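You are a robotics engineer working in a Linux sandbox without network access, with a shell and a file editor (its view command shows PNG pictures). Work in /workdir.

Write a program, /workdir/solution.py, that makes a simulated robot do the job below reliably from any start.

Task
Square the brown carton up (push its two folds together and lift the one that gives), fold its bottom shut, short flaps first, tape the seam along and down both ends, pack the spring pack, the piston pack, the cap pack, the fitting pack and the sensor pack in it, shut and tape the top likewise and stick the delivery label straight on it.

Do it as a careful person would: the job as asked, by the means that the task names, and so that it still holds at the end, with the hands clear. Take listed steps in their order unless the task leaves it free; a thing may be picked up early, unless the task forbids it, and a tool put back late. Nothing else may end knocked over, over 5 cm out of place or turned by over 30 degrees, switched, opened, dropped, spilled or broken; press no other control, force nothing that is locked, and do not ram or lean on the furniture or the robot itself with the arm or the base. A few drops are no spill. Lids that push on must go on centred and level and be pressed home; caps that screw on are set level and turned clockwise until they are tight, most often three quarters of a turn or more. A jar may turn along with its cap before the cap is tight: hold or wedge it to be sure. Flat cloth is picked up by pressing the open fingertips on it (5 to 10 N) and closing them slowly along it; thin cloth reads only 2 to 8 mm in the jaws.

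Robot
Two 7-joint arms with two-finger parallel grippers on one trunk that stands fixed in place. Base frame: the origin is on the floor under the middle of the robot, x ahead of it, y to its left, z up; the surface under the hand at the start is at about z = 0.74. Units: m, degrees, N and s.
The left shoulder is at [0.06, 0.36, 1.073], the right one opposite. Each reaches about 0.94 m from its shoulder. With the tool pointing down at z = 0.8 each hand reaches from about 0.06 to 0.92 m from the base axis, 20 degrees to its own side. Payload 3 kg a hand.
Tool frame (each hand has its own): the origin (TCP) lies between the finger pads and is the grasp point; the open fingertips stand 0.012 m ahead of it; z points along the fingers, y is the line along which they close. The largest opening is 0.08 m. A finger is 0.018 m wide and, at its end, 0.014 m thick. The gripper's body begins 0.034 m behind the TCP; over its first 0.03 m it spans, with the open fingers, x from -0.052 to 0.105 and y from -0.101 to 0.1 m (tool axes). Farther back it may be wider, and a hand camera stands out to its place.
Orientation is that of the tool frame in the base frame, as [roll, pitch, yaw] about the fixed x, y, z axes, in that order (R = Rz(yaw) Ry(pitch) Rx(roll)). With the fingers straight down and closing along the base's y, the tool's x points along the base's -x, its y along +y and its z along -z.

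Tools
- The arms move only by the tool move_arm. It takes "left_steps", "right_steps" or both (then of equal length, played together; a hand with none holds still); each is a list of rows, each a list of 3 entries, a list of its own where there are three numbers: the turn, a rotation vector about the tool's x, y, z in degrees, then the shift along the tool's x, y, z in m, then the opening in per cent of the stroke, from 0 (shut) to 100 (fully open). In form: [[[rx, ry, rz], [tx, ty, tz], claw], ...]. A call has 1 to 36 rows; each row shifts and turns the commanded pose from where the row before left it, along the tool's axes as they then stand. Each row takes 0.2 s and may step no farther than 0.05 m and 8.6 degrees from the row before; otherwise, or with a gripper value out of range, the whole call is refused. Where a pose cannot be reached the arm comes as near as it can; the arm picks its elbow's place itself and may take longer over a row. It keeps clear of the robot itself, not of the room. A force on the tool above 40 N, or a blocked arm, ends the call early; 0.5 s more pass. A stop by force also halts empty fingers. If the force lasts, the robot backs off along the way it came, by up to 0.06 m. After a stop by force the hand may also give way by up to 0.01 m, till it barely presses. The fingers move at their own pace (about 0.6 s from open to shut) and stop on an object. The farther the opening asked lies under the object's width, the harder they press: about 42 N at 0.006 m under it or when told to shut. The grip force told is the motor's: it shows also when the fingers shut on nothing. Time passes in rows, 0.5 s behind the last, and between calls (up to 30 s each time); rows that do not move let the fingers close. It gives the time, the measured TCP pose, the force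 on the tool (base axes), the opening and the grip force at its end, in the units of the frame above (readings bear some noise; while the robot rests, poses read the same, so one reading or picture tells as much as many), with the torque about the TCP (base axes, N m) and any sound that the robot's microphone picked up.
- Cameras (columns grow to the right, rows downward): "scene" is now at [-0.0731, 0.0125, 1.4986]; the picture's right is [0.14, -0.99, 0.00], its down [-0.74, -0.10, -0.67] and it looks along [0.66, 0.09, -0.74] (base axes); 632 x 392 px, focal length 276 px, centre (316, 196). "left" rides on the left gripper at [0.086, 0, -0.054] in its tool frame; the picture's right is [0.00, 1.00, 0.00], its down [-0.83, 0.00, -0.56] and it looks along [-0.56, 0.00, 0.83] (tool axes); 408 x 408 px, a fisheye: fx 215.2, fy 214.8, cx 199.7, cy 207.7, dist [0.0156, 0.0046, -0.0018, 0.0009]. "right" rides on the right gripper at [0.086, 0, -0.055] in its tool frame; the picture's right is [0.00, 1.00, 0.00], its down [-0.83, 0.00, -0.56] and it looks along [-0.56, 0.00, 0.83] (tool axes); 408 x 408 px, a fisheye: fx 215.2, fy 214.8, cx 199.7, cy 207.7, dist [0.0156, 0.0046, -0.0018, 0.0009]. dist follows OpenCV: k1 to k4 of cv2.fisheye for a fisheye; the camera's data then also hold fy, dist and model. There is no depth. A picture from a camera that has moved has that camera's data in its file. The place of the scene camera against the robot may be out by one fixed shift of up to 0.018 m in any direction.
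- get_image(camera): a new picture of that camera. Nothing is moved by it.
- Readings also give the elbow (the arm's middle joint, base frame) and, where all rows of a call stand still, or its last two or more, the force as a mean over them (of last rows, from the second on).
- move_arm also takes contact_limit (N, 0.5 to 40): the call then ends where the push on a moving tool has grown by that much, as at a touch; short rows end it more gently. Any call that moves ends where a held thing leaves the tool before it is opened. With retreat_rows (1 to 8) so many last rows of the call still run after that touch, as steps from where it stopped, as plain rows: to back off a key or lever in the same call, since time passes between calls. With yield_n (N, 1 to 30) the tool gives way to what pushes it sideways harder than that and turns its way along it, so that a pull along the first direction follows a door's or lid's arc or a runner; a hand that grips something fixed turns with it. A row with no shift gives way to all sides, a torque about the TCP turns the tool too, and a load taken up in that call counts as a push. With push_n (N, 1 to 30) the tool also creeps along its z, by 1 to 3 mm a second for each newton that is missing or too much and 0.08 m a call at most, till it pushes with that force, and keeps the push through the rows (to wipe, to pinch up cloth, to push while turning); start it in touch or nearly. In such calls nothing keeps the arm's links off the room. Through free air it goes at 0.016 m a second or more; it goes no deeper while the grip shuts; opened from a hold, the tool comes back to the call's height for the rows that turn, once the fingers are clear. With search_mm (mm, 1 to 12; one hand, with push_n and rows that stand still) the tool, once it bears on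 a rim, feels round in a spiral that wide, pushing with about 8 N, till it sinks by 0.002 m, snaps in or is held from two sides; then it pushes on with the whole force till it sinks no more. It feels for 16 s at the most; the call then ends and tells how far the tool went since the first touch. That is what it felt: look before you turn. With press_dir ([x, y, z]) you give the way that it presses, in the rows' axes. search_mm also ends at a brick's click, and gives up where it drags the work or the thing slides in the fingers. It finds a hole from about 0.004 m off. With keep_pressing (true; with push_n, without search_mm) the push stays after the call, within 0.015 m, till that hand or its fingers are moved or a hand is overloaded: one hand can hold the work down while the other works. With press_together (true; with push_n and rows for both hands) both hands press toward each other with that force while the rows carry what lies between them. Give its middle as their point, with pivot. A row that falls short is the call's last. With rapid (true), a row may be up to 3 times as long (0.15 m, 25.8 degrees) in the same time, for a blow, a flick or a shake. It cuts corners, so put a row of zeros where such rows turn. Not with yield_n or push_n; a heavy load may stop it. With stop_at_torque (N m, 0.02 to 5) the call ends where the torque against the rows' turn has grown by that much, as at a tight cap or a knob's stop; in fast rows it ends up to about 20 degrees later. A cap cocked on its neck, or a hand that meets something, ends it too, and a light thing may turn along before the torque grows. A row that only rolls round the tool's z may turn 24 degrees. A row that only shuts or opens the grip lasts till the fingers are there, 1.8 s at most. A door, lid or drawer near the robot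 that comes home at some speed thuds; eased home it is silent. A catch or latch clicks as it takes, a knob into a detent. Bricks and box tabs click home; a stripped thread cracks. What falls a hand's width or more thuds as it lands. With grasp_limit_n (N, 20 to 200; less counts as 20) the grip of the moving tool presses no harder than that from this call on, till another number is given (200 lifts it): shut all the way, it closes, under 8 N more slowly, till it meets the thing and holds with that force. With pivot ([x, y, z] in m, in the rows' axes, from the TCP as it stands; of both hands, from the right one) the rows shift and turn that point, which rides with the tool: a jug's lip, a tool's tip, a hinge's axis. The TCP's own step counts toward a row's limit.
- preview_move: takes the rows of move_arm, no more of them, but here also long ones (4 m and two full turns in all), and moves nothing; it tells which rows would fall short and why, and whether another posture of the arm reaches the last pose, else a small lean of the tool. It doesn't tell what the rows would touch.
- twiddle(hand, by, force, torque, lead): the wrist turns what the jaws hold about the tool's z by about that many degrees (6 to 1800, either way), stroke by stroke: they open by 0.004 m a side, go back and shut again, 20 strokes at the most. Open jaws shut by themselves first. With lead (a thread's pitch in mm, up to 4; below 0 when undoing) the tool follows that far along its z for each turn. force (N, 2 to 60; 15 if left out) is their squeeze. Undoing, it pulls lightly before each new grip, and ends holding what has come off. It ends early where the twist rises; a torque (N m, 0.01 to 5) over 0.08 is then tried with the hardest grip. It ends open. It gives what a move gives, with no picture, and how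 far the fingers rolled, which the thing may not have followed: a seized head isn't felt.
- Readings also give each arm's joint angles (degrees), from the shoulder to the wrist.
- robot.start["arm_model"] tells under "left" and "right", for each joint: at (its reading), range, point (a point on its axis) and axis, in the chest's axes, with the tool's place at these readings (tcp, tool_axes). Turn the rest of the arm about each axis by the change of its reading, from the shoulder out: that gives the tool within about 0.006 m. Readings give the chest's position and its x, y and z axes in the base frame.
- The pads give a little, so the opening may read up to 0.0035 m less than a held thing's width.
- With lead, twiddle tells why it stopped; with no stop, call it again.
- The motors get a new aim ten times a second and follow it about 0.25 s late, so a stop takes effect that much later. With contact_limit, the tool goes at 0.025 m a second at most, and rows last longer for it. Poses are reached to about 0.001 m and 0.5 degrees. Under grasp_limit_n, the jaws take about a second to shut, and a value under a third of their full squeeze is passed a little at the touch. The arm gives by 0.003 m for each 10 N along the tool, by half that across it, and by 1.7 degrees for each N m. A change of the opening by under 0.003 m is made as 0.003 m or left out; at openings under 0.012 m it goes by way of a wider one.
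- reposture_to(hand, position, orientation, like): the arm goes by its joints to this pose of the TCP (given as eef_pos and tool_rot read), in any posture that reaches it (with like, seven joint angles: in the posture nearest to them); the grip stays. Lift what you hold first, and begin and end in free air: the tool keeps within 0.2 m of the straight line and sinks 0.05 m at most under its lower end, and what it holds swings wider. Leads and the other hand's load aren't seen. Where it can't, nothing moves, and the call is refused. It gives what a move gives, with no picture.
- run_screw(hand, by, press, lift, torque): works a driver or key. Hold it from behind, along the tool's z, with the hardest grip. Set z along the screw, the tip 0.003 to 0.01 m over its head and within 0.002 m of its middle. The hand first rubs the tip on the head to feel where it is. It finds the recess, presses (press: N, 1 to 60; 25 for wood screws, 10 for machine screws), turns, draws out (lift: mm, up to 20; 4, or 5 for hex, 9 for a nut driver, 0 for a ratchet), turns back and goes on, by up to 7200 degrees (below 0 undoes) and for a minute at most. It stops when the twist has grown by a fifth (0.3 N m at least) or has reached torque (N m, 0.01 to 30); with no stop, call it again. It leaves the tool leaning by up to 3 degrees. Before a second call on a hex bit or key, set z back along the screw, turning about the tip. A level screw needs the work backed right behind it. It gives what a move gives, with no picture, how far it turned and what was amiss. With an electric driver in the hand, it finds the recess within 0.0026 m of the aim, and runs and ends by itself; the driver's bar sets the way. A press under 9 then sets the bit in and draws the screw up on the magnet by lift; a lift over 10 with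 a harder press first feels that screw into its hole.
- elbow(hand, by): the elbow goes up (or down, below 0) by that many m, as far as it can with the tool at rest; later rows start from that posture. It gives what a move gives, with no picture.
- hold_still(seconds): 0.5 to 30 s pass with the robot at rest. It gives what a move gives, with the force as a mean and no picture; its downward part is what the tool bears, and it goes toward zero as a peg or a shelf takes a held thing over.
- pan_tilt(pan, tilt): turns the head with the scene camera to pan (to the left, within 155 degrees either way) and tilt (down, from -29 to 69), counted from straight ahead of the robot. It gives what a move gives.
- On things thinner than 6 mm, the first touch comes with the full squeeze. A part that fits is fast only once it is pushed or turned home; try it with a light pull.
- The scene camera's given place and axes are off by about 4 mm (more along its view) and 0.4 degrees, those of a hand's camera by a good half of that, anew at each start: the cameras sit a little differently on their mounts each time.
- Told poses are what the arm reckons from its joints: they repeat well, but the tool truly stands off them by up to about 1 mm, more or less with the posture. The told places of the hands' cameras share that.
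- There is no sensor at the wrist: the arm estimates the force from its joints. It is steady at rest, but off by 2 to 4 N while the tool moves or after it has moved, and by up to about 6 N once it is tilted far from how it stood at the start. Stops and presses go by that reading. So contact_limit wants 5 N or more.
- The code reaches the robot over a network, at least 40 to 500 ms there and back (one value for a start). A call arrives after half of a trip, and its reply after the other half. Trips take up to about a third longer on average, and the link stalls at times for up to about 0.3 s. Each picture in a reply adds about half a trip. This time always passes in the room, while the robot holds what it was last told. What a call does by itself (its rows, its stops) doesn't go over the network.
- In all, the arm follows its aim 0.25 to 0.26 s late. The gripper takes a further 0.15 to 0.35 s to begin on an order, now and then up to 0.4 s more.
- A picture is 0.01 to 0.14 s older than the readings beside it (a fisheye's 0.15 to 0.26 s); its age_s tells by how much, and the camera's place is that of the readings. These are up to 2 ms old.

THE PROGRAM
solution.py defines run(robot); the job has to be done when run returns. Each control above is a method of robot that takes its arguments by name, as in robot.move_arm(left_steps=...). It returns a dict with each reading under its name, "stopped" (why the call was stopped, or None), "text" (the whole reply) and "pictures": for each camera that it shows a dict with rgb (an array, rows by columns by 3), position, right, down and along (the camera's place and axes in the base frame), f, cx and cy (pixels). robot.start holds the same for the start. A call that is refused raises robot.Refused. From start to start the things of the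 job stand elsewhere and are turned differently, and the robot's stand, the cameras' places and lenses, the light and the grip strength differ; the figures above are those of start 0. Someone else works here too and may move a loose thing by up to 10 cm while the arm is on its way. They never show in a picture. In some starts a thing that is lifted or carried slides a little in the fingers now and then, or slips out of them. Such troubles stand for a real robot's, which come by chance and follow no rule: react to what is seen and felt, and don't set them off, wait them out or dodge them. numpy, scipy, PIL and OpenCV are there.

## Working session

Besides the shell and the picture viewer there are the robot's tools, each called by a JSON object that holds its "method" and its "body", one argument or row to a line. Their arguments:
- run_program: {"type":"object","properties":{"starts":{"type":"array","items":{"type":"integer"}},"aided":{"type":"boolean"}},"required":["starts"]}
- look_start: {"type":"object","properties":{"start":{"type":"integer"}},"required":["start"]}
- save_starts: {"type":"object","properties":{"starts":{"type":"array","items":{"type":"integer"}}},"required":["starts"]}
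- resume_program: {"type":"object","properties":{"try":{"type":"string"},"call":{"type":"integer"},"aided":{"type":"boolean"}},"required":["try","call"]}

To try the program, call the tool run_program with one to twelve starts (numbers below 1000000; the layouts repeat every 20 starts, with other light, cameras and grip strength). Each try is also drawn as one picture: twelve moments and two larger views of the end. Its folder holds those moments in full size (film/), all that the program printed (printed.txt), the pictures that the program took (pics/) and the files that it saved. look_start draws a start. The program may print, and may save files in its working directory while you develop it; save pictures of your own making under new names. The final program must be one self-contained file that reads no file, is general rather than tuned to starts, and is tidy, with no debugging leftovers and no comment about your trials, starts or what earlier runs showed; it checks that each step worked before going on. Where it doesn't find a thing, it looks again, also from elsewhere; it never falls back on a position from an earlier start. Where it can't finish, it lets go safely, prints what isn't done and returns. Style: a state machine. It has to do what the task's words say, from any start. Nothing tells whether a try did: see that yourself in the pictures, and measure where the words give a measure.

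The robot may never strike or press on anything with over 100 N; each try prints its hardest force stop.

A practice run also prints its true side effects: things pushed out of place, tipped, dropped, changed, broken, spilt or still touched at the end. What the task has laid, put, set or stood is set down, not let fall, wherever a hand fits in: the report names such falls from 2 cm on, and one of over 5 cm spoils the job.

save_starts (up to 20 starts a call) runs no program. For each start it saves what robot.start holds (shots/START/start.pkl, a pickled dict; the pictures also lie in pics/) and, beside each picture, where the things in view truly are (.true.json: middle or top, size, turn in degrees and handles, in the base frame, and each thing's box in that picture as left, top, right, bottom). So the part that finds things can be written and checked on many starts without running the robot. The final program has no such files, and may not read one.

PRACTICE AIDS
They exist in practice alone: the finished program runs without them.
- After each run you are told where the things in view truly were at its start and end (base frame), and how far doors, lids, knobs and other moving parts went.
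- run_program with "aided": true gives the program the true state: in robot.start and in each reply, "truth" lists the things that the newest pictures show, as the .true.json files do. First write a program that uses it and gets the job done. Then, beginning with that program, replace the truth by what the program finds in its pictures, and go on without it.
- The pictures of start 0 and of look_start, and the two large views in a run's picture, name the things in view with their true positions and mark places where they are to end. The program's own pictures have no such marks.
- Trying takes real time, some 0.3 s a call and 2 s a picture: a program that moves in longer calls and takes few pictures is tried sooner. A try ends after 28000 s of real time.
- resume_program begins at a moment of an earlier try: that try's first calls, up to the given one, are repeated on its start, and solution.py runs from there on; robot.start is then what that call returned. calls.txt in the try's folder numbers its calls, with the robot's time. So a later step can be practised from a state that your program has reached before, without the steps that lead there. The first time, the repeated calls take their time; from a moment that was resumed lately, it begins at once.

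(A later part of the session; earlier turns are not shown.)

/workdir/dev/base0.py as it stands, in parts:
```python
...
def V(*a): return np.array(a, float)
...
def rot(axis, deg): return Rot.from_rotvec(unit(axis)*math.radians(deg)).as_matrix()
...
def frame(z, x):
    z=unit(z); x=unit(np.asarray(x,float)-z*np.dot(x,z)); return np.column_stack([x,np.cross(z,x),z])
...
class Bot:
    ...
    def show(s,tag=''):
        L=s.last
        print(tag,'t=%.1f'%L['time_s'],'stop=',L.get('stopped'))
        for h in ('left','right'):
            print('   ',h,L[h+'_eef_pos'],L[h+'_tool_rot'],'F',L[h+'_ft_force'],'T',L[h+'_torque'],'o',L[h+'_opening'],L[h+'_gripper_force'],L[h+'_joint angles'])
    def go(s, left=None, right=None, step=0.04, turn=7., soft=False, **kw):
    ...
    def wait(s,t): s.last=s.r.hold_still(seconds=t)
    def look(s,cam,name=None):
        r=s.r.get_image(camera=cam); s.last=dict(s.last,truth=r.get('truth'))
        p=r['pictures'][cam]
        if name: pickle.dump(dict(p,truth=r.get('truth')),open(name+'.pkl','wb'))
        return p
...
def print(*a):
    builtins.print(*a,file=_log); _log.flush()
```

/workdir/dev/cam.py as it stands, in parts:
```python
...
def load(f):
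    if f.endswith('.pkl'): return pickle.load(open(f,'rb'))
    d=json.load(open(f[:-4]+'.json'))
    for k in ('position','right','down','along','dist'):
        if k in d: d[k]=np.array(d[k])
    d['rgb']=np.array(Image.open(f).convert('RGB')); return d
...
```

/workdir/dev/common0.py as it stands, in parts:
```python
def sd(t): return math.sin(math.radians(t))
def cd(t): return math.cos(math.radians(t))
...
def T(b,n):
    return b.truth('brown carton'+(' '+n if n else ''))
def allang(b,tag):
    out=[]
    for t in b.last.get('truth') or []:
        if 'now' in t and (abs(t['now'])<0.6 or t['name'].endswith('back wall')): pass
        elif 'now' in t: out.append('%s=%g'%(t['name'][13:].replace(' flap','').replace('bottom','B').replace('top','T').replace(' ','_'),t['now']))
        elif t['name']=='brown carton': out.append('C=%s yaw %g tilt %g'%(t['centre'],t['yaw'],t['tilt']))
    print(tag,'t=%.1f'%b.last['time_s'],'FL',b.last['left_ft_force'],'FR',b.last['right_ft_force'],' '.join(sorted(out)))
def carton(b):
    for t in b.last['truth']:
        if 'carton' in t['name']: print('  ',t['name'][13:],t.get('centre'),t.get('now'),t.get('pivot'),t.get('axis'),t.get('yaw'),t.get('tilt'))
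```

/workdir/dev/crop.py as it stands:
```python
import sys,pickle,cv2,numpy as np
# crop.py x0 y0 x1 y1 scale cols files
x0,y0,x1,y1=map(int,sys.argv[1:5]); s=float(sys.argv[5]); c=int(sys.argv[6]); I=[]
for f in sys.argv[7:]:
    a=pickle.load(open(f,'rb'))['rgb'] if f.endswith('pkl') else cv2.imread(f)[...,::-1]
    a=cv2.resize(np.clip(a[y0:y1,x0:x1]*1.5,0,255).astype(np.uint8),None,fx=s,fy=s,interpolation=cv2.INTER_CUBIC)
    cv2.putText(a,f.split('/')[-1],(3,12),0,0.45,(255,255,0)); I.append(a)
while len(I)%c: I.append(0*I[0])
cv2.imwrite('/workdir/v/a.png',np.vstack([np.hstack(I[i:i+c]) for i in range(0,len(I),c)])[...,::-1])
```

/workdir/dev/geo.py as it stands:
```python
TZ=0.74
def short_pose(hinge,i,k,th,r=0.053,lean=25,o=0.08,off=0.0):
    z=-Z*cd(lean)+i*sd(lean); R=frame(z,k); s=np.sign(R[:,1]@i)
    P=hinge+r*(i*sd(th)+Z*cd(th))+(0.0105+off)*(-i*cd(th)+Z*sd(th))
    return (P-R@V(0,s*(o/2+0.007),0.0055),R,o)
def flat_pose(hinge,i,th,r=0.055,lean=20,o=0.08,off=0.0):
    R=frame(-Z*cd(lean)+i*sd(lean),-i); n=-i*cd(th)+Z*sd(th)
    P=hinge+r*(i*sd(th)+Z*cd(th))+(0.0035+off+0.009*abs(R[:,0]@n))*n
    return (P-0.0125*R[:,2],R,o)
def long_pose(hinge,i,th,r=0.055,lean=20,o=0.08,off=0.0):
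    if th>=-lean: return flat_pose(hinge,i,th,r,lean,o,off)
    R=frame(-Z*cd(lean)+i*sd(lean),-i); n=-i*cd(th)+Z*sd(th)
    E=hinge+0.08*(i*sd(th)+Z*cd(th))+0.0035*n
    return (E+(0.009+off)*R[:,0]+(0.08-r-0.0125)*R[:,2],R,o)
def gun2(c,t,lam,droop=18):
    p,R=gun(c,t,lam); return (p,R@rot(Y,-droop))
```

```bash
cd /workdir; d=$(./last); cat $d/log.txt | cut -c1-330; ls $d; python3 dev/crop.py 180 40 560 330 1.3 3 $d/s?.pkl
```

```text
{'name': 'red tape gun', 'centre': [0.644, -0.527, 0.917], 'size': [0.307, 0.125, 0.058], 'yaw': 5.0, 'tilt': 0, 'foot_top_z': [0.887, 0.947], 'handles': [[0.552, -0.552, 0.917]]}
down 0.03 t=334.1  r p [0.6063, -0.5489, 0.7972] F [2.7, 0.5, -2.7] T [-0.3, 0.51, 0.17] o 0.0221 
down 0.012 t=335.1  r p [0.6069, -0.5482, 0.779] F [0.1, -1.3, -3.3] T [-0.04, 0.21, 0.17] o 0.0221 
down 0.006 t=335.9  r p [0.6066, -0.5484, 0.7727] F [0.4, -0.6, -4.2] T [-0.21, 0.15, 0.13] o 0.0221 
down 0.002 t=336.7  r p [0.6062, -0.5487, 0.769] F [1.3, -0.3, -3.7] T [-0.3, 0.3, 0.17] o 0.0221 
down 0 t=337.6  r p [0.6068, -0.5488, 0.7686] F [2.2, -0.9, -1.5] T [-0.17, 0.37, 0.18] o 0.0221 
grip right 0 0.0499 0.0
{'name': 'red tape gun', 'centre': [0.643, -0.528, 0.769], 'size': [0.307, 0.125, 0.058], 'yaw': 5.0, 'tilt': 0, 'foot_top_z': [0.74, 0.798], 'handles': [[0.551, -0.553, 0.769]]}
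free t=341.1 FL [-0.2, 1.4, 1.7] FR [1.7, -0.9, 0.8] back_B=90.2 back_T=1.1 front_B=90.2 left_B=89.9 left_wall=89.9
above t=346.1 stop= None
    left [0.6576, 0.0426, 1.0073] [-179.8, 64.4, 95.7] F [0.9, 1.0, 0.4] T [0.24, 0.29, -0.17] o 0.08 0.1 [-46.9, 62.2, 78.0, 116.7, 6.5, 20.4, -84.2]
    right [0.6915, -0.3139, 1.0142] [-179.7, 64.9, -84.6] F [1.1, -1.3, -0.4] T [-0.29, -0.16, 0.51] o 0.08 0.0 [-29.3, 31.4, 21.3, 96.2, 51.4, 82.1, -125.2]
beside t=347.7 FL [0.6, 1.2, 2.2] FR [0.5, 0.1, 0.0] back_B=90.2 back_T=1.1 front_B=90.2 left_B=89.9 left_wall=89.9
 t=347.7 stop= None
    left [0.663, -0.0062, 0.8565] [-179.9, 64.9, 95.5] F [0.6, 1.2, 2.2] T [0.2, 0.28, -0.19] o 0.08 0.2 [-34.1, 78.3, 67.2, 108.2, 1.8, 12.6, -93.0]
    right [0.6866, -0.2642, 0.864] [-179.9, 64.9, -84.8] F [0.5, 0.1, 0.0] T [-0.42, -0.03, 0.35] o 0.08 0.0 [-24.4, 44.7, 21.7, 98.0, 52.3, 69.1, -134.7]
squeeze t=349.3 FL [0.8, 8.8, 2.1] FR [0.7, -7.3, -0.1] back_B=90.2 back_T=0.8 front_B=90.2 left_B=89.9 left_wall=89.9
lift t=352.3 FL [0.5, 7.2, 0.7] FR [2.2, -6.9, 1.0] back_B=90.1 back_T=0.6 front_B=90.1 left_B=89.8 left_wall=89.9
roll -135 t=354.4 FL [1.5, 3.7, 0.9] FR [5.9, -1.9, 15.2] back_B=90.1 back_T=0.6 front_B=90.1 left_B=89.8 left_wall=89.9
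roll -90 t=356.7 FL [1.7, 8.7, 5.0] FR [3.9, -7.3, 1.7] back_B=90.1 back_T=0.7 front_B=90.1 left_B=89.8 left_wall=89.9
roll -45 t=359.1 FL [0.3, 9.0, 0.5] FR [3.1, -6.9, 1.4] back_B=90.1 back_T=0.6 front_B=90.1 left_B=89.8 left_wall=89.9
roll 0 t=361.9 FL [-0.4, 8.7, 1.6] FR [1.3, -7.0, 0.1] back_B=90.1 back_T=0.6 front_B=90.1 left_B=89.8 left_wall=89.9
down 0.83 t=364.6 FL [0.6, 2.4, 2.3] FR [1.3, 0.4, 0.4] back_B=90.1 back_T=1.2 front_B=90.1 left_B=89.8 left_wall=89.9
down 0.81 t=365.5 FL [1.1, 1.3, 2.1] FR [1.4, 0.4, 0.4] back_B=90.1 back_T=1.2 front_B=90.1 left_B=89.8 left_wall=89.9
down 0.803 t=366.3 FL [1.4, 3.0, 1.9] FR [1.1, -0.8, -0.1] back_B=90.1 back_T=1.2 front_B=90.1 left_B=89.8 left_wall=89.9
down 0.8 t=367.1 FL [0.6, 1.5, 1.6] FR [0.7, -1.0, -0.2] back_B=90.1 back_T=1.2 front_B=90.1 left_B=89.8 left_wall=89.9
 t=367.1 stop= None
    left [0.6117, -0.0549, 0.7927] [179.8, -64.7, -84.3] F [0.6, 1.5, 1.6] T [0.25, 0.24, -0.34] o 0.08 0.0 [-14.8, 64.8, 52.9, 103.0, 69.9, 17.3, 35.4]
    right [0.6283, -0.2448, 0.7998] [-179.8, -64.9, 95.1] F [0.7, -1.0, -0.2] T [-0.14, 0.02, 0.65] o 0.08 0.1 [-16.5, 43.9, 13.3, 107.6, 61.4, 66.7, 33.6]
free t=370.5 FL [0.1, 1.4, 0.2] FR [0.9, -0.6, -0.7] back_B=90.1 back_T=1.2 front_B=90.1 left_B=89.8 left_wall=89.9
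   inside None None None None 5.0 None
   back wall [0.436, -0.086, 0.871] 90.1 [0.556, -0.079, 0.871] [0.0, 0.0, 1.0] None None
   back bottom flap [0.44, -0.127, 0.922] 90.1 [0.436, -0.086, 0.922] [1.0, 0.08, 0.0] None None
   front bottom flap [0.446, -0.209, 0.922] 90.1 [0.449, -0.249, 0.922] [-1.0, -0.08, 0.0] None None
   back top flap [0.436, -0.087, 0.78] 1.2 [0.436, -0.086, 0.821] [-1.0, -0.08, 0.0] None None
   left bottom flap [0.362, -0.174, 0.918] 89.8 [0.321, -0.178, 0.918] [-0.08, 1.0, 0.0] None None
   left wall [0.321, -0.178, 0.871] 89.9 [0.317, -0.098, 0.871] [0.0, 0.0, 1.0] None None
   left top flap [0.321, -0.178, 0.784] 0.0 [0.321, -0.178, 0.825] [0.08, -1.0, 0.0] None None
real 95.65167045593262
calls.txt
film
film.png
log.txt
pics
printed.txt
s0.pkl
s1.pkl
s2.pkl
s3.pkl
s4.pkl
s5.pkl
solution.py
```

View /workdir/v/a.png

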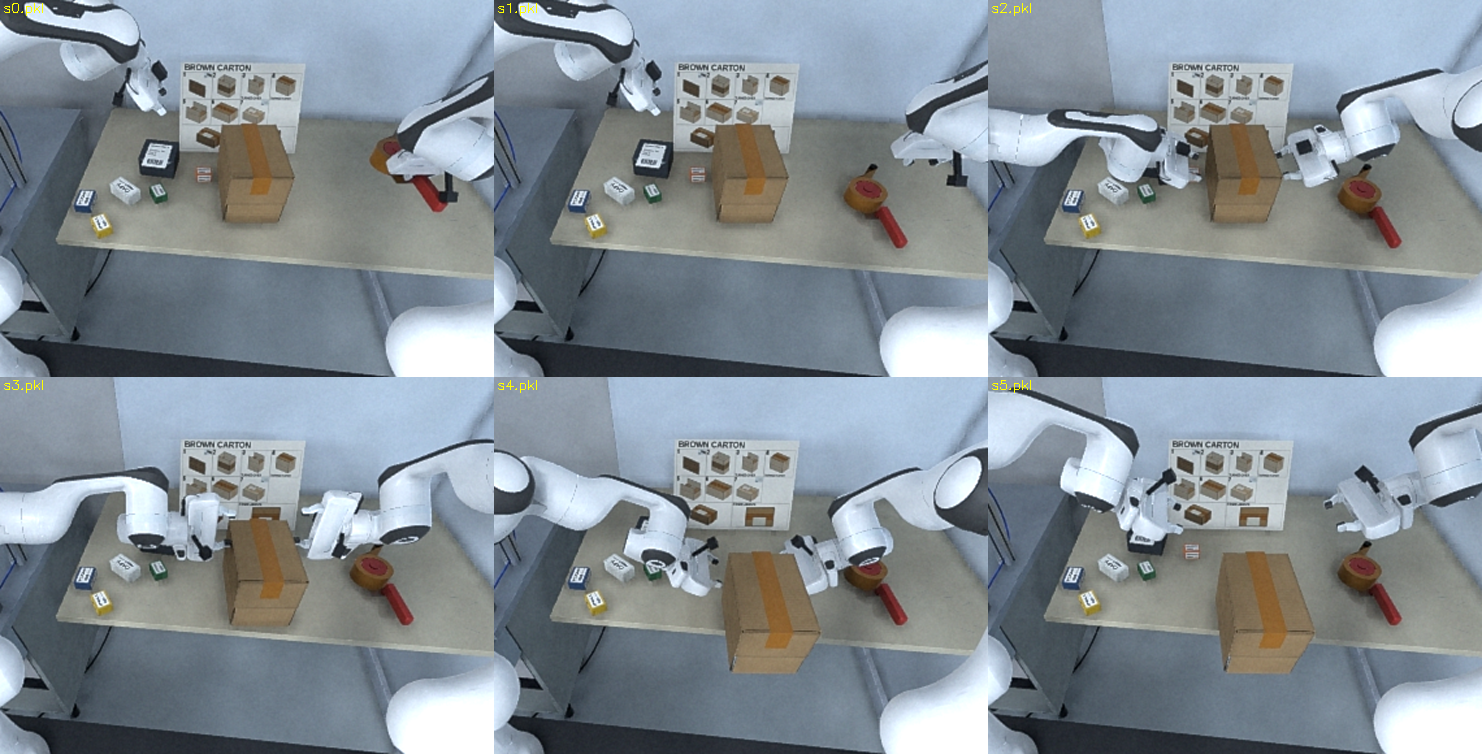

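```bash
cd /workdir; d=$(./last); python3 - <<E
import pickle
for i in range(2,6):
    p=pickle.load(open('$d/s%d.pkl'%i,'rb'))
    print(i,[(t['name'][13:],t.get('centre'),t.get('tilt')) for t in p['truth'] if 'wall' in t['name'] or 'bottom' in t['name']])
E
cat $d/printed.txt | head; cat $d/calls.txt | tail -32 | tr '\n' ';'
```

```text
2 [('back wall', [0.667, -0.053, 0.871], None), ('front bottom flap', [0.678, -0.176, 0.922], None), ('back bottom flap', [0.671, -0.094, 0.922], None), ('left bottom flap', [0.594, -0.142, 0.918], None), ('left wall', [0.553, -0.146, 0.871], None)]
3 [('back bottom flap', [0.579, -0.113, 0.922], None), ('front bottom flap', [0.586, -0.195, 0.922], None), ('back wall', [0.575, -0.073, 0.871], None), ('left bottom flap', [0.502, -0.161, 0.918], None), ('left wall', [0.461, -0.165, 0.871], None)]
4 [('back wall', [0.436, -0.086, 0.871], None), ('front bottom flap', [0.446, -0.209, 0.922], None), ('back bottom flap', [0.44, -0.127, 0.922], None), ('left bottom flap', [0.362, -0.174, 0.918], None), ('left wall', [0.321, -0.178, 0.871], None)]
5 [('back wall', [0.436, -0.086, 0.871], None), ('back bottom flap', [0.44, -0.127, 0.922], None), ('front bottom flap', [0.446, -0.209, 0.922], None), ('left bottom flap', [0.362, -0.174, 0.918], None), ('left wall', [0.321, -0.178, 0.871], None)]
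183 324.1 s move_arm;184 324.3 s get_image;185 326.7 s move_arm;186 330.8 s move_arm;187 330.9 s get_image;188 334.1 s move_arm;189 335.1 s move_arm;190 335.9 s move_arm;191 336.7 s move_arm;192 337.6 s move_arm;193 339.2 s move_arm;194 341.1 s move_arm;195 341.3 s get_image;196 346.1 s move_arm;197 347.7 s move_arm;198 347.8 s get_image;199 349.3 s move_arm;200 350.7 s move_arm;201 352.3 s move_arm;202 354.4 s move_arm;203 356.7 s move_arm;204 356.8 s get_image;205 359.1 s move_arm;206 361.9 s move_arm;207 364.6 s move_arm;208 365.5 s move_arm;209 366.3 s move_arm;210 367.1 s move_arm;211 367.2 s get_image;212 368.7 s move_arm;213 370.5 s move_arm;214 370.6 s get_image;
```

View /workdir/runs/040_start13/film.png

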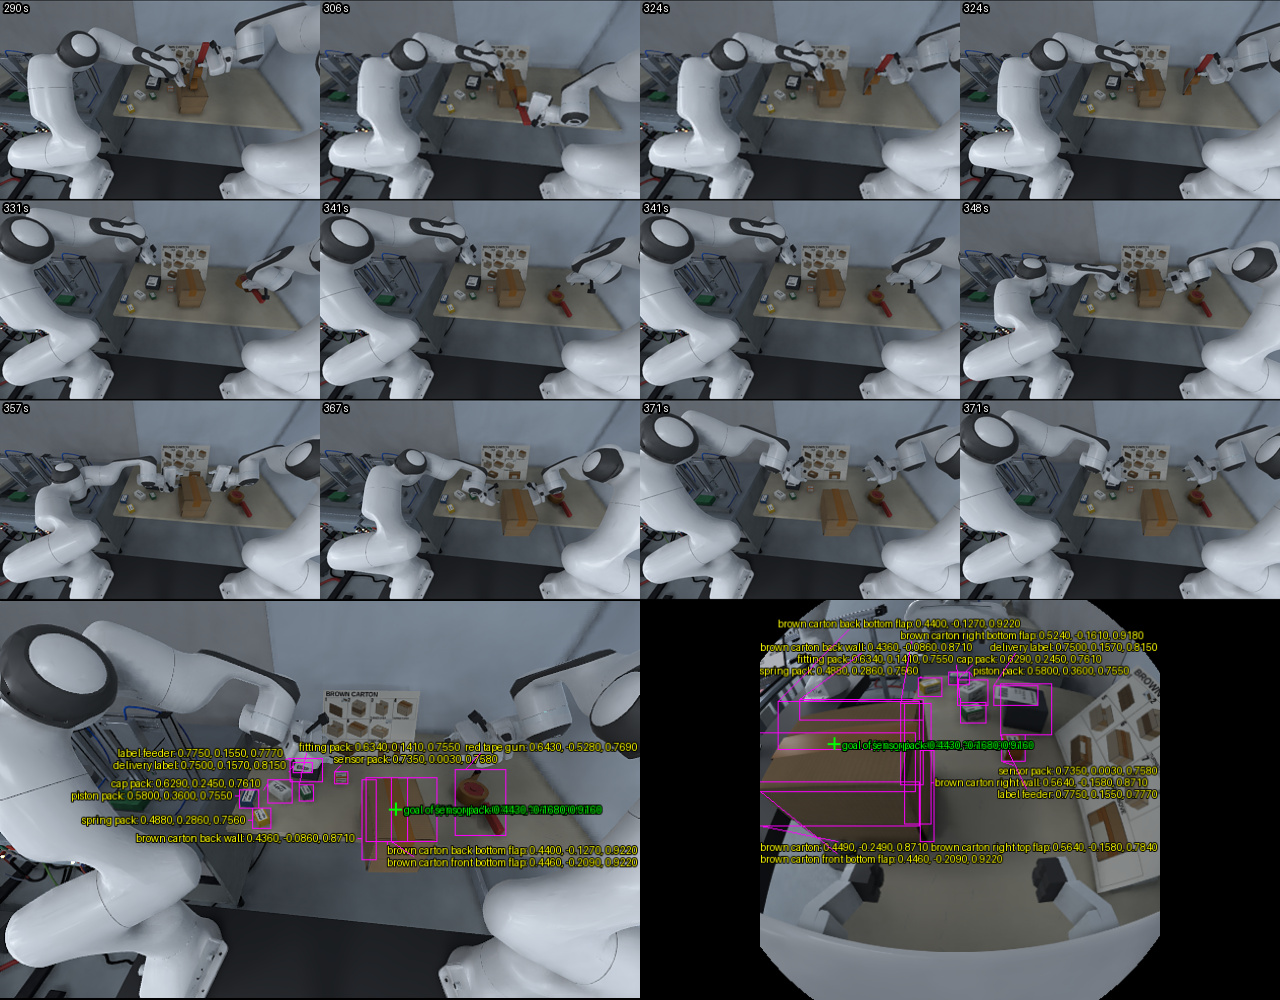

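```bash
cd /workdir; cat > dev/ex17.py <<'E'
def flip_pose(C,w,a,side,phi,gap,beta=25,o=0.08):
    R=frame(-side*w,Z*cd(phi)+a*sd(phi))@rot(Y,-beta*cd(phi))
    reach=0.0125*abs(R[:,2]@w)+0.009*abs(R[:,0]@w)
    return (C+side*w*(0.0835+gap+reach),R,o)
def st(b,tag,name=None):
    b.look('scene',name); L=b.last
    t=T(b,'back wall') or T(b,'left wall') or {}
    print(tag,'t=%.1f'%L['time_s'],'L',L['left_eef_pos'],L['left_ft_force'],L['left_torque'],'R',L['right_eef_pos'],L['right_ft_force'],L['right_torque'],t.get('name','')[13:],t.get('centre'),t.get('axis'))
def main(robot):
    b=Bot(robot)
    C=V(0.675,-0.135,0.865); a=V(cd(5.4),sd(5.4),0); w=np.cross(Z,a)
    def both(C,phi,gap): return dict(left=flip_pose(C,w,a,1,phi,gap),right=flip_pose(C,w,a,-1,phi,gap))
    g=-0.010
    b.go(**both(C,-180,g),step=0.01); st(b,'squeeze')
    C2=V(0.62,-0.15,0.96)
    b.go(**both(C+0.03*Z,-180,g),step=0.01); st(b,'lift1'); b.go(**both(C2,-180,g),step=0.02); st(b,'lift','s0')
    p0=-180
    for p1 in (-165,-150,-135,-115,-90,-45,0):
        W=[both(C2,ph,g) for ph in np.linspace(p0,p1,2+(p1-p0)//6)[1:]]; p0=p1
        b.go(left=[x['left'] for x in W],right=[x['right'] for x in W]); st(b,'roll %d'%p1,'s%d'%(-p1+1) if p1 in (-150,-115,-90,-45,0) else None)
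E
cat dev/base0.py dev/common0.py dev/geo.py dev/ex17.py > solution.py
```

```text
(no output)
```

{"method": "resume_program", "body": {
  "try": "040_start13",
  "call": 198,
  "aided": true
}}

```text
start 13: the program ran to its end; ended at 361 s after 16 calls; force stops 1, the hardest at 40 N; side effects: sp carton is still touched; sp carton back bottom is still touched; picture: runs/041_start13/film.png
truly, at the start (base frame, m): brown carton middle [0.536, -0.172, 0.742], turned -85.0 degrees; spring pack middle [0.488, 0.286, 0.756], turned 34.0 degrees; brown carton inside top [0.492, -0.176, 0.823], turned -85.0 degrees; piston pack middle [0.543, 0.091, 0.755], turned 63.0 degrees; cap pack middle [0.629, 0.245, 0.761], turned 54.0 degrees; fitting pack middle [0.634, 0.141, 0.755], turned 30.0 degrees; sensor pack middle [0.735, 0.003, 0.758], turned -82.0 degrees; delivery label middle [0.75, 0.157, 0.815], turned -95.0 degrees; brown carton left wall middle [0.532, -0.132, 0.748], turned to 2.0 degrees (shut 90.0, open 0.0); brown carton left bottom flap middle [0.445, -0.141, 0.748], turned to 0.0 degrees (shut 90.0, open 0.0); brown carton front bottom flap middle [0.445, -0.181, 0.742], turned to 0.0 degrees (shut 90.0, open 0.0); brown carton left top flap middle [0.62, -0.124, 0.748], turned to 0.0 degrees (shut 90.0, open 0.0); brown carton back wall middle [0.552, -0.331, 0.751], turned to 178.0 degrees (shut 90.0, open 0.0); brown carton back bottom flap middle [0.461, -0.34, 0.751], turned to 0.0 degrees (shut 90.0, open 0.0); brown carton front top flap middle [0.627, -0.163, 0.742], turned to 0.0 degrees (shut 90.0, open 0.0); label feeder middle [0.775, 0.155, 0.777], turned -95.0 degrees
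truly, at the end (base frame, m): brown carton middle [0.587, -0.235, 0.871], turned 10.0 degrees; spring pack middle [0.488, 0.286, 0.756], turned 34.0 degrees; brown carton inside top [0.573, -0.155, 0.916], turned 10.0 degrees; piston pack middle [0.58, 0.36, 0.755], turned 0.0 degrees; cap pack middle [0.629, 0.245, 0.761], turned 54.0 degrees; fitting pack middle [0.634, 0.141, 0.755], turned 30.0 degrees; sensor pack middle [0.735, 0.003, 0.758], turned -82.0 degrees; delivery label middle [0.75, 0.157, 0.815], turned -95.0 degrees; brown carton front bottom flap middle [0.58, -0.195, 0.922], turned to 90.1 degrees (shut 90.0, open 0.0); brown carton back bottom flap middle [0.566, -0.114, 0.922], turned to 90.1 degrees (shut 90.0, open 0.0); brown carton back wall middle [0.559, -0.074, 0.871], turned to 90.1 degrees (shut 90.0, open 0.0); brown carton left bottom flap middle [0.493, -0.169, 0.918], turned to 89.8 degrees (shut 90.0, open 0.0); brown carton front top flap middle [0.587, -0.235, 0.78], turned to 0.4 degrees (shut 90.0, open 0.0); brown carton back top flap middle [0.559, -0.074, 0.78], turned to 0.1 degrees (shut 90.0, open 0.0); brown carton left wall middle [0.453, -0.176, 0.871], turned to 89.9 degrees (shut 90.0, open 0.0); brown carton left top flap middle [0.453, -0.176, 0.784], turned to 0.0 degrees (shut 90.0, open 0.0)
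truly, parts that move: brown carton left wall turns from 90 (shut) to 0 (open) degrees: 2 at the start, 2 to 89.9 on the way, 89.9 at the end; brown carton left bottom flap turns from 90 (shut) to 0 (open) degrees: 0 at the start, 0 to 89.9 on the way, 89.8 at the end; brown carton front bottom flap turns from 90 (shut) to 0 (open) degrees: 0 at the start, 0 to 90.2 on the way, 90.1 at the end; brown carton left top flap turns from 90 (shut) to 0 (open) degrees: 0 at the start, 0 to 0 on the way, 0 at the end; brown carton back wall turns from 90 (shut) to 0 (open) degrees: 178 at the start, 90.1 to 178 on the way, 90.1 at the end; brown carton back bottom flap turns from 90 (shut) to 0 (open) degrees: 0 at the start, 0 to 90.2 on the way, 90.1 at the end; brown carton front top flap turns from 90 (shut) to 0 (open) degrees: 0 at the start, 0 to 0.4 on the way, 0.4 at the end; brown carton back top flap turns from 90 (shut) to 0 (open) degrees: 0.9 at the start, 0 to 1.1 on the way, 0.1 at the end
```

```bash
cd /workdir; d=$(./last); cat $d/log.txt | cut -c1-330; python3 dev/crop.py 180 40 560 330 1.3 3 $d/s0.pkl $d/s151.pkl $d/s116.pkl $d/s91.pkl $d/s46.pkl $d/s1.pkl
```

```text
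squeeze t=350.0 L [0.6687, -0.038, 0.8649] [-1.2, 18.7, 0.7] [0.06, 0.32, -0.34] R [0.6854, -0.2343, 0.8663] [2.2, -17.4, 1.0] [-0.34, -0.04, 0.4] back wall [0.667, -0.055, 0.871] [0.0, 0.0, 1.0]
lift1 t=351.8 L [0.6682, -0.0382, 0.895] [-0.3, 18.2, 0.7] [0.04, 0.36, -0.51] R [0.6858, -0.2341, 0.8954] [3.1, -18.3, -0.6] [-0.27, 0.11, 0.63] back wall [0.667, -0.055, 0.871] [0.0, 0.0, 1.0]
lift t=353.6 L [0.6129, -0.0556, 0.96] [0.4, 15.7, 1.4] [0.34, 0.27, -0.9] R [0.6297, -0.2467, 0.9605] [2.8, -14.8, -0.9] [-0.25, -0.05, 1.12] back wall [0.618, -0.069, 0.896] [0.24, 0.02, 0.97]
roll -165 t=355.0 L [0.611, -0.0617, 0.9601] [1.4, 2.5, 1.7] [0.31, 0.3, -0.24] R [0.6283, -0.2387, 0.9602] [1.4, 0.1, -0.2] [-0.34, -0.06, 0.45] back wall [0.593, -0.068, 0.871] [0.0, 0.0, 1.0]
roll -150 t=356.5 L [0.6114, -0.0614, 0.961] [1.5, 0.8, 5.3] [0.08, -0.05, -0.12] R [0.6285, -0.2382, 0.9605] [1.2, 1.2, -2.1] [-0.18, 0.06, 0.54] back wall [0.591, -0.068, 0.871] [0.0, 0.0, 1.0]
roll -135 t=357.9 L [0.6145, -0.0597, 0.9662] [6.2, 4.3, 17.0] [0.29, -0.33, 0.02] R [0.6289, -0.2395, 0.962] [1.5, -1.8, 4.2] [-0.38, -0.25, 0.54] back wall [0.585, -0.069, 0.871] [0.0, 0.0, 1.0]
OFF left 0.0137 2.4 time_s: 359.5 | left_eef_pos: [0.6171, -0.0581, 0.9717] | left_tool_rot: [-95.2, 26.9, 174.2] | left_ft_force: [10.2, 9.0, 32.7] | left_torque: [0.46, -0.65, -0.04] | left_opening: 0.0749 | left_gripper_force: 0.0 | left_joint angles: [-36.1, 78.3, 78.0, 110.5, 31.7, 23.5, -55.2] | left_elbow: [0.36, 0.479, 1
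roll -115 t=359.5 L [0.6171, -0.0581, 0.9717] [10.2, 9.0, 32.7] [0.46, -0.65, -0.04] R [0.6295, -0.2401, 0.9621] [6.1, -5.3, 5.5] [-0.54, -0.33, 0.67] back wall [0.572, -0.071, 0.871] [0.0, 0.0, 1.0]
STOP t=361.3 stop= stopped in row 5 (left hand): the force on the tool passed its limit at 40 N (the readings are from after the stop); the commanded pose is now the measured one
    left [0.6172, -0.058, 0.9765] [-90.2, 10.5, -178.5] F [0.5, 5.1, 12.7] T [0.36, 0.28, -0.07] o 0.0778 0.0 [-37.5, 82.5, 80.9, 112.4, 40.1, 18.1, -48.6]
    right [0.6288, -0.2416, 0.9609] [91.4, 8.5, -170.7] F [0.4, -0.8, -0.4] T [-0.54, -0.1, 0.59] o 0.08 0.3 [-27.7, 37.4, 21.1, 106.2, 66.0, 91.7, -58.6]
STOP t=361.3 stopped in row 5 (left hand): the force on the tool passed i FL [0.5, 5.1, 12.7] FR [0.4, -0.8, -0.4] C=[0.587, -0.235, 0.871] yaw 10 tilt 90 back_B=90.1 front_B=90.1 left_B=89.8 left_wall=89.9
Traceback (most recent call last):
  File "solution.py", line 116, in run
    try: main(robot)
         ~~~~^^^^^^^
  File "solution.py", line 168, in main
    b.go(left=[x['left'] for x in W],right=[x['right'] for x in W]); st(b,'roll %d'%p1,'s%d'%(-p1+1) if p1 in (-150,-115,-90,-45,0) else None)
    ~~~~^^^^^^^^^^^^^^^^^^^^^^^^^^^^^^^^^^^^^^^^^^^^^^^^^^^^^^^^^^^
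  File "solution.py", line 63, in go
    s.show('STOP'); s.angles('STOP'); s.look('scene','sstop'); raise RuntimeError(s.last['stopped'])
                                                               ^^^^^^^^^^^^^^^^^^^^^^^^^^^^^^^^^^^^^
RuntimeError: stopped in row 5 (left hand): the force on the tool passed its limit at 40 N (the readings are from after the stop); the commanded pose is now the measured one

real 34.125521183013916Traceback (most recent call last):
  File "/workdir/dev/crop.py", line 5, in <module>
    a=pickle.load(open(f,'rb'))['rgb'] if f.endswith('pkl') else cv2.imread(f)[...,::-1]
                  ~~~~^^^^^^^^
FileNotFoundError: [Errno 2] No such file or directory: '/workdir/runs/041_start13/s91.pkl'
```

View /workdir/v/a.png

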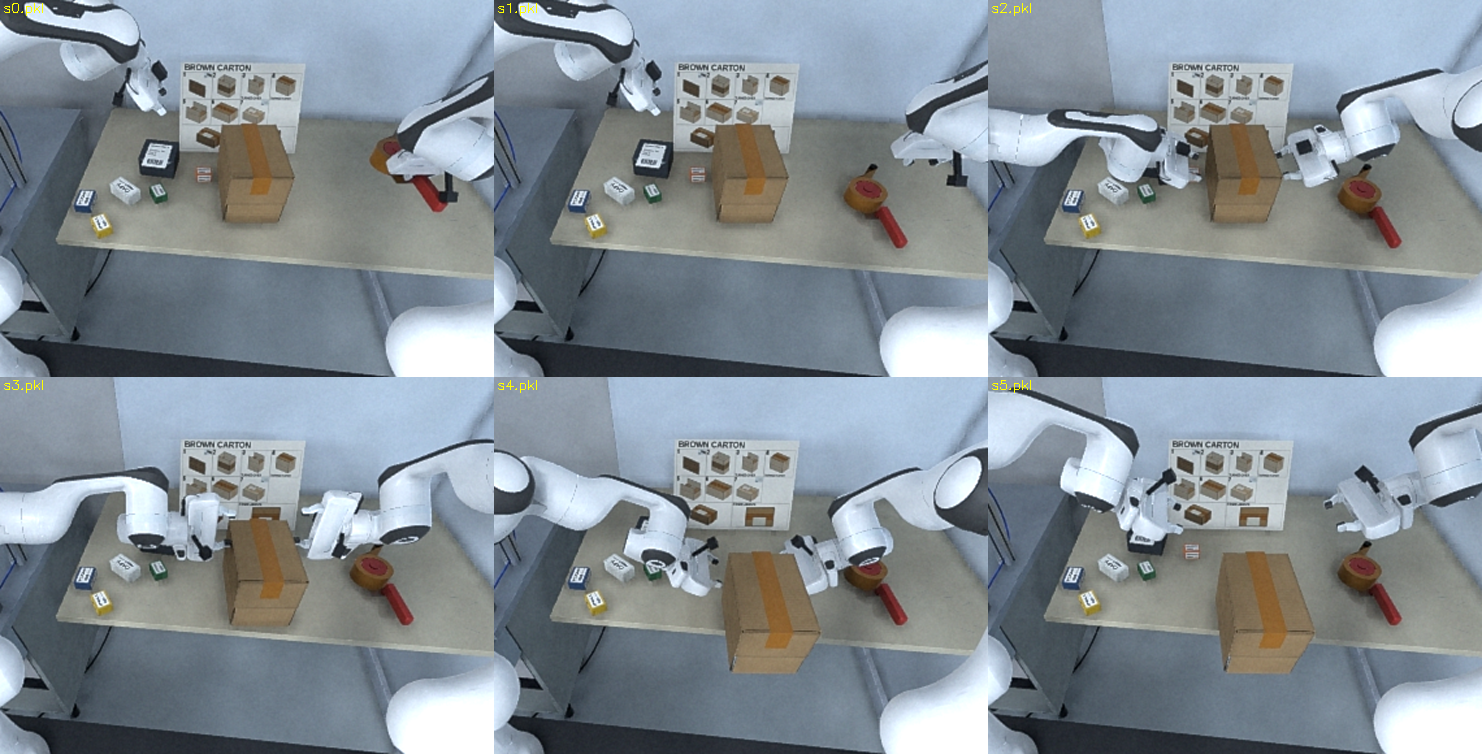

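```bash
cd /workdir; cat > dev/ex17.py <<'E'
def flip_pose(C,w,a,side,phi,gap,beta=25,o=0.08):
    R=frame(-side*w,Z*cd(phi)+a*sd(phi))@rot(Y,-beta*cd(phi))
    reach=0.0125*abs(R[:,2]@w)+0.009*abs(R[:,0]@w)
    return (C+side*w*(0.0835+gap+reach),R,o)
def st(b,tag,name=None):
    L=b.last
    t=T(b,'back wall') or T(b,'left wall') or {}
    print(tag,'t=%.1f'%L['time_s'],'L',L['left_eef_pos'],L['left_ft_force'],'R',L['right_eef_pos'],L['right_ft_force'],t.get('name','')[13:],t.get('centre'),t.get('axis'))
def main(robot):
    b=Bot(robot); b.look('scene')
    C=V(0.675,-0.135,0.865); a=V(cd(5.4),sd(5.4),0); w=np.cross(Z,a)
    for beta,g in ((25,-0.01),(10,-0.01),(0,-0.01),(25,-0.01)):
        def both(C,phi,gap): return dict(left=flip_pose(C,w,a,1,phi,gap,beta),right=flip_pose(C,w,a,-1,phi,gap,beta))
        b.go(**both(C,-180,0.01),step=0.02)
        b.go(**both(C,-180,g),step=0.01); st(b,'squeeze %d'%beta)
        b.go(**both(C+0.03*Z,-180,g),step=0.03); st(b,'lift')
        for i in range(3): b.wait(0.5); st(b,'  wait')
        b.go(**both(C+0.03*Z,-180,0.01) if T(b,'back wall')['centre'][2]<0.875 else both(C,-180,g),step=0.03)
E
cat dev/base0.py dev/common0.py dev/geo.py dev/ex17.py > solution.py
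```

```text
(no output)
```

{"method": "resume_program", "body": {
  "try": "040_start13",
  "call": 198,
  "aided": true
}}

```text
start 13: the program ran to its end; ended at 379 s after 29 calls; force stops 0; side effects: none; picture: runs/042_start13/film.png
truly, at the start (base frame, m): brown carton middle [0.536, -0.172, 0.742], turned -85.0 degrees; spring pack middle [0.488, 0.286, 0.756], turned 34.0 degrees; brown carton inside top [0.492, -0.176, 0.823], turned -85.0 degrees; piston pack middle [0.543, 0.091, 0.755], turned 63.0 degrees; cap pack middle [0.629, 0.245, 0.761], turned 54.0 degrees; fitting pack middle [0.634, 0.141, 0.755], turned 30.0 degrees; sensor pack middle [0.735, 0.003, 0.758], turned -82.0 degrees; delivery label middle [0.75, 0.157, 0.815], turned -95.0 degrees; brown carton left wall middle [0.532, -0.132, 0.748], turned to 2.0 degrees (shut 90.0, open 0.0); brown carton left bottom flap middle [0.445, -0.141, 0.748], turned to 0.0 degrees (shut 90.0, open 0.0); brown carton front bottom flap middle [0.445, -0.181, 0.742], turned to 0.0 degrees (shut 90.0, open 0.0); brown carton left top flap middle [0.62, -0.124, 0.748], turned to 0.0 degrees (shut 90.0, open 0.0); brown carton back wall middle [0.552, -0.331, 0.751], turned to 178.0 degrees (shut 90.0, open 0.0); brown carton back bottom flap middle [0.461, -0.34, 0.751], turned to 0.0 degrees (shut 90.0, open 0.0); brown carton front top flap middle [0.627, -0.163, 0.742], turned to 0.0 degrees (shut 90.0, open 0.0); label feeder middle [0.775, 0.155, 0.777], turned -95.0 degrees
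truly, at the end (base frame, m): brown carton middle [0.684, -0.217, 0.871], turned 5.0 degrees; spring pack middle [0.488, 0.286, 0.756], turned 34.0 degrees; brown carton inside top [0.676, -0.135, 0.916], turned 5.0 degrees; piston pack middle [0.58, 0.36, 0.755], turned 0.0 degrees; cap pack middle [0.629, 0.245, 0.761], turned 54.0 degrees; fitting pack middle [0.634, 0.141, 0.755], turned 30.0 degrees; sensor pack middle [0.735, 0.003, 0.758], turned -82.0 degrees; delivery label middle [0.75, 0.157, 0.815], turned -95.0 degrees; brown carton back wall middle [0.669, -0.054, 0.871], turned to 90.1 degrees (shut 90.0, open 0.0); brown carton front bottom flap middle [0.68, -0.176, 0.922], turned to 90.0 degrees (shut 90.0, open 0.0); brown carton back bottom flap middle [0.673, -0.094, 0.922], turned to 90.0 degrees (shut 90.0, open 0.0); brown carton front top flap middle [0.684, -0.216, 0.78], turned to 0.3 degrees (shut 90.0, open 0.0); brown carton back top flap middle [0.669, -0.054, 0.78], turned to 1.0 degrees (shut 90.0, open 0.0); brown carton left bottom flap middle [0.596, -0.143, 0.918], turned to 89.7 degrees (shut 90.0, open 0.0); brown carton left wall middle [0.555, -0.147, 0.871], turned to 89.9 degrees (shut 90.0, open 0.0); brown carton left top flap middle [0.555, -0.147, 0.784], turned to 0.0 degrees (shut 90.0, open 0.0)
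truly, parts that move: brown carton left wall turns from 90 (shut) to 0 (open) degrees: 2 at the start, 2 to 89.9 on the way, 89.9 at the end; brown carton left bottom flap turns from 90 (shut) to 0 (open) degrees: 0 at the start, 0 to 89.9 on the way, 89.7 at the end; brown carton front bottom flap turns from 90 (shut) to 0 (open) degrees: 0 at the start, 0 to 90.2 on the way, 90 at the end; brown carton left top flap turns from 90 (shut) to 0 (open) degrees: 0 at the start, 0 to 0 on the way, 0 at the end; brown carton back wall turns from 90 (shut) to 0 (open) degrees: 178 at the start, 90.1 to 178 on the way, 90.1 at the end; brown carton back bottom flap turns from 90 (shut) to 0 (open) degrees: 0 at the start, 0 to 90.2 on the way, 90 at the end; brown carton front top flap turns from 90 (shut) to 0 (open) degrees: 0 at the start, 0 to 1 on the way, 0.3 at the end; brown carton back top flap turns from 90 (shut) to 0 (open) degrees: 1.1 at the start, 0.6 to 1.1 on the way, 1 at the end
```

```bash
cd /workdir; d=$(./last); cat $d/log.txt | cut -c1-330
```

```text
squeeze 25 t=350.6 L [0.6687, -0.0384, 0.8656] [-0.8, 19.5, 2.7] R [0.6856, -0.2343, 0.8651] [1.8, -16.3, 0.9] back wall [0.667, -0.055, 0.871] [0.0, 0.0, 1.0]
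lift t=351.7 L [0.6694, -0.0384, 0.8949] [-1.1, 18.4, 1.1] R [0.6855, -0.2343, 0.8952] [2.6, -18.1, -0.1] back wall [0.667, -0.055, 0.871] [0.0, 0.0, 1.0]
  wait t=352.8 L [0.6685, -0.0382, 0.8951] [-1.3, 18.1, 1.3] R [0.6854, -0.2344, 0.8953] [2.6, -18.1, 0.2] back wall [0.667, -0.055, 0.871] [0.0, 0.0, 1.0]
  wait t=353.9 L [0.6685, -0.0382, 0.8951] [-1.2, 18.2, 1.2] R [0.6854, -0.2344, 0.8953] [2.5, -18.0, 0.2] back wall [0.667, -0.055, 0.871] [0.0, 0.0, 1.0]
  wait t=355.1 L [0.6685, -0.0382, 0.8951] [-1.2, 18.2, 1.3] R [0.6854, -0.2344, 0.8953] [2.6, -18.0, 0.1] back wall [0.667, -0.055, 0.871] [0.0, 0.0, 1.0]
squeeze 10 t=358.4 L [0.6681, -0.0397, 0.8642] [-3.9, 19.8, 4.2] R [0.6855, -0.2332, 0.8649] [3.6, -17.9, 0.7] back wall [0.67, -0.055, 0.871] [0.0, 0.0, 1.0]
lift t=359.5 L [0.6679, -0.0399, 0.894] [-2.4, 21.1, 1.2] R [0.6857, -0.2333, 0.8938] [6.7, -18.3, -0.1] back wall [0.67, -0.055, 0.901] [0.0, -0.01, 1.0]
  wait t=360.6 L [0.6679, -0.0398, 0.8948] [-2.5, 20.1, 1.0] R [0.6857, -0.2333, 0.894] [6.9, -17.9, 0.1] back wall [0.67, -0.055, 0.902] [0.0, -0.01, 1.0]
  wait t=361.7 L [0.6679, -0.0398, 0.8948] [-2.5, 20.1, 1.0] R [0.6857, -0.2333, 0.894] [7.0, -17.9, 0.0] back wall [0.67, -0.055, 0.902] [0.0, -0.01, 1.0]
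  wait t=362.8 L [0.6679, -0.0398, 0.8948] [-2.5, 20.2, 1.0] R [0.6857, -0.2333, 0.894] [6.9, -17.9, 0.1] back wall [0.67, -0.055, 0.902] [0.0, -0.01, 1.0]
squeeze 0 t=366.0 L [0.6683, -0.0407, 0.8649] [-2.2, 22.7, 4.4] R [0.6855, -0.2316, 0.8646] [2.3, -17.7, 1.8] back wall [0.67, -0.055, 0.871] [0.0, 0.0, 1.0]
lift t=367.0 L [0.6684, -0.0408, 0.8932] [-2.4, 19.8, 0.8] R [0.6851, -0.2318, 0.8933] [3.4, -17.9, -2.0] back wall [0.67, -0.055, 0.9] [0.0, 0.0, 1.0]
  wait t=368.1 L [0.6683, -0.041, 0.8933] [-2.9, 19.6, 0.9] R [0.685, -0.2319, 0.8934] [3.5, -17.4, -1.7] back wall [0.67, -0.055, 0.9] [0.0, 0.0, 1.0]
  wait t=369.3 L [0.6683, -0.0409, 0.8933] [-3.0, 19.7, 0.9] R [0.685, -0.2319, 0.8934] [3.6, -17.6, -1.6] back wall [0.67, -0.055, 0.9] [0.0, 0.0, 1.0]
  wait t=370.4 L [0.6683, -0.0409, 0.8933] [-2.9, 19.6, 0.9] R [0.685, -0.2319, 0.8934] [3.5, -17.4, -1.8] back wall [0.67, -0.055, 0.9] [0.0, 0.0, 1.0]
squeeze 25 t=374.0 L [0.6687, -0.0377, 0.8646] [0.1, 18.3, 1.0] R [0.6853, -0.2338, 0.8652] [3.5, -15.3, 0.7] back wall [0.669, -0.054, 0.871] [0.0, 0.0, 1.0]
lift t=375.0 L [0.669, -0.0381, 0.8939] [-0.6, 19.0, 2.2] R [0.6849, -0.234, 0.8951] [2.5, -17.5, -0.5] back wall [0.669, -0.055, 0.871] [0.0, 0.0, 1.0]
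  wait t=376.1 L [0.669, -0.0379, 0.8941] [-0.2, 19.8, 2.1] R [0.6849, -0.2338, 0.8953] [1.6, -17.6, -0.5] back wall [0.669, -0.054, 0.871] [0.0, 0.0, 1.0]
  wait t=377.2 L [0.6689, -0.0379, 0.8941] [-0.2, 20.0, 2.0] R [0.6849, -0.2338, 0.8953] [1.8, -17.6, -0.5] back wall [0.669, -0.054, 0.871] [0.0, 0.0, 1.0]
  wait t=378.4 L [0.6689, -0.0379, 0.8941] [-0.2, 19.9, 2.0] R [0.6849, -0.2338, 0.8953] [1.7, -17.7, -0.5] back wall [0.669, -0.054, 0.871] [0.0, 0.0, 1.0]
real 69.72895741462708
```

```bash
cd /workdir
cat > dev/ex17.py <<'E'
def flip_pose(C,w,a,side,phi,gap,beta=None,o=0.08):
    if beta is None: beta=np.interp(phi,[-180,-90,-30,0],[-8,0,0,10])
    R=frame(-side*w,Z*cd(phi)+a*sd(phi))@rot(Y,-beta)
    reach=0.0125*abs(R[:,2]@w)+0.009*abs(R[:,0]@w)
    return (C+side*w*(0.0835+gap+reach),R,o)
def st(b,tag,name=None):
    if name: b.look('scene',name)
    L=b.last
    t=T(b,'back wall') or T(b,'left wall') or T(b,'right wall') or {}
    print(tag,'t=%.1f'%L['time_s'],'L',L['left_eef_pos'],L['left_ft_force'],'R',L['right_eef_pos'],L['right_ft_force'],t.get('name','')[13:],t.get('centre'),t.get('axis'))
def main(robot):
    b=Bot(robot); b.look('scene')
    C=V(0.675,-0.135,0.865); a=V(cd(5.4),sd(5.4),0); w=np.cross(Z,a)
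    def both(C,phi,gap,beta=None): return dict(left=flip_pose(C,w,a,1,phi,gap,beta),right=flip_pose(C,w,a,-1,phi,gap,beta))
    g=-0.009
    b.go(**both(C,-180,0.015)); b.go(**both(C,-180,g),step=0.01); st(b,'squeeze')
    C2=V(0.62,-0.15,0.95)
    b.go(**both(C+0.03*Z,-180,g),step=0.01); st(b,'lift1'); b.go(**both(C2,-180,g),step=0.02); st(b,'lift','s0')
    p0=-180
    for i,p1 in enumerate((-150,-120,-90,-45,0)):
        W=[both(C2,ph,g) for ph in np.linspace(p0,p1,2+(p1-p0)//6)[1:]]; p0=p1
        b.go(left=[x['left'] for x in W],right=[x['right'] for x in W]); st(b,'roll %d'%p1,'s%d'%(i+1))
    C3=V(0.62,-0.15,0.85)
    b.go(**both(C3,0,g),step=0.02); st(b,'low')
    for be in (15,20,25,30):
        b.go(**both(C3,0,g,be)); st(b,'beta %d'%be)
    C3[2]=0.80
    b.go(**both(C3,0,g,30),step=0.01); st(b,'down','s6'); b.show()
    b.go(**both(C3,0,0.03,30),step=0.01); b.go(**both(C3+0.2*Z,0,0.1,30)); b.look('scene','s7'); allang(b,'free'); carton(b)
E
cat dev/base0.py dev/common0.py dev/geo.py dev/ex17.py > solution.py
```

```text
(no output)
```

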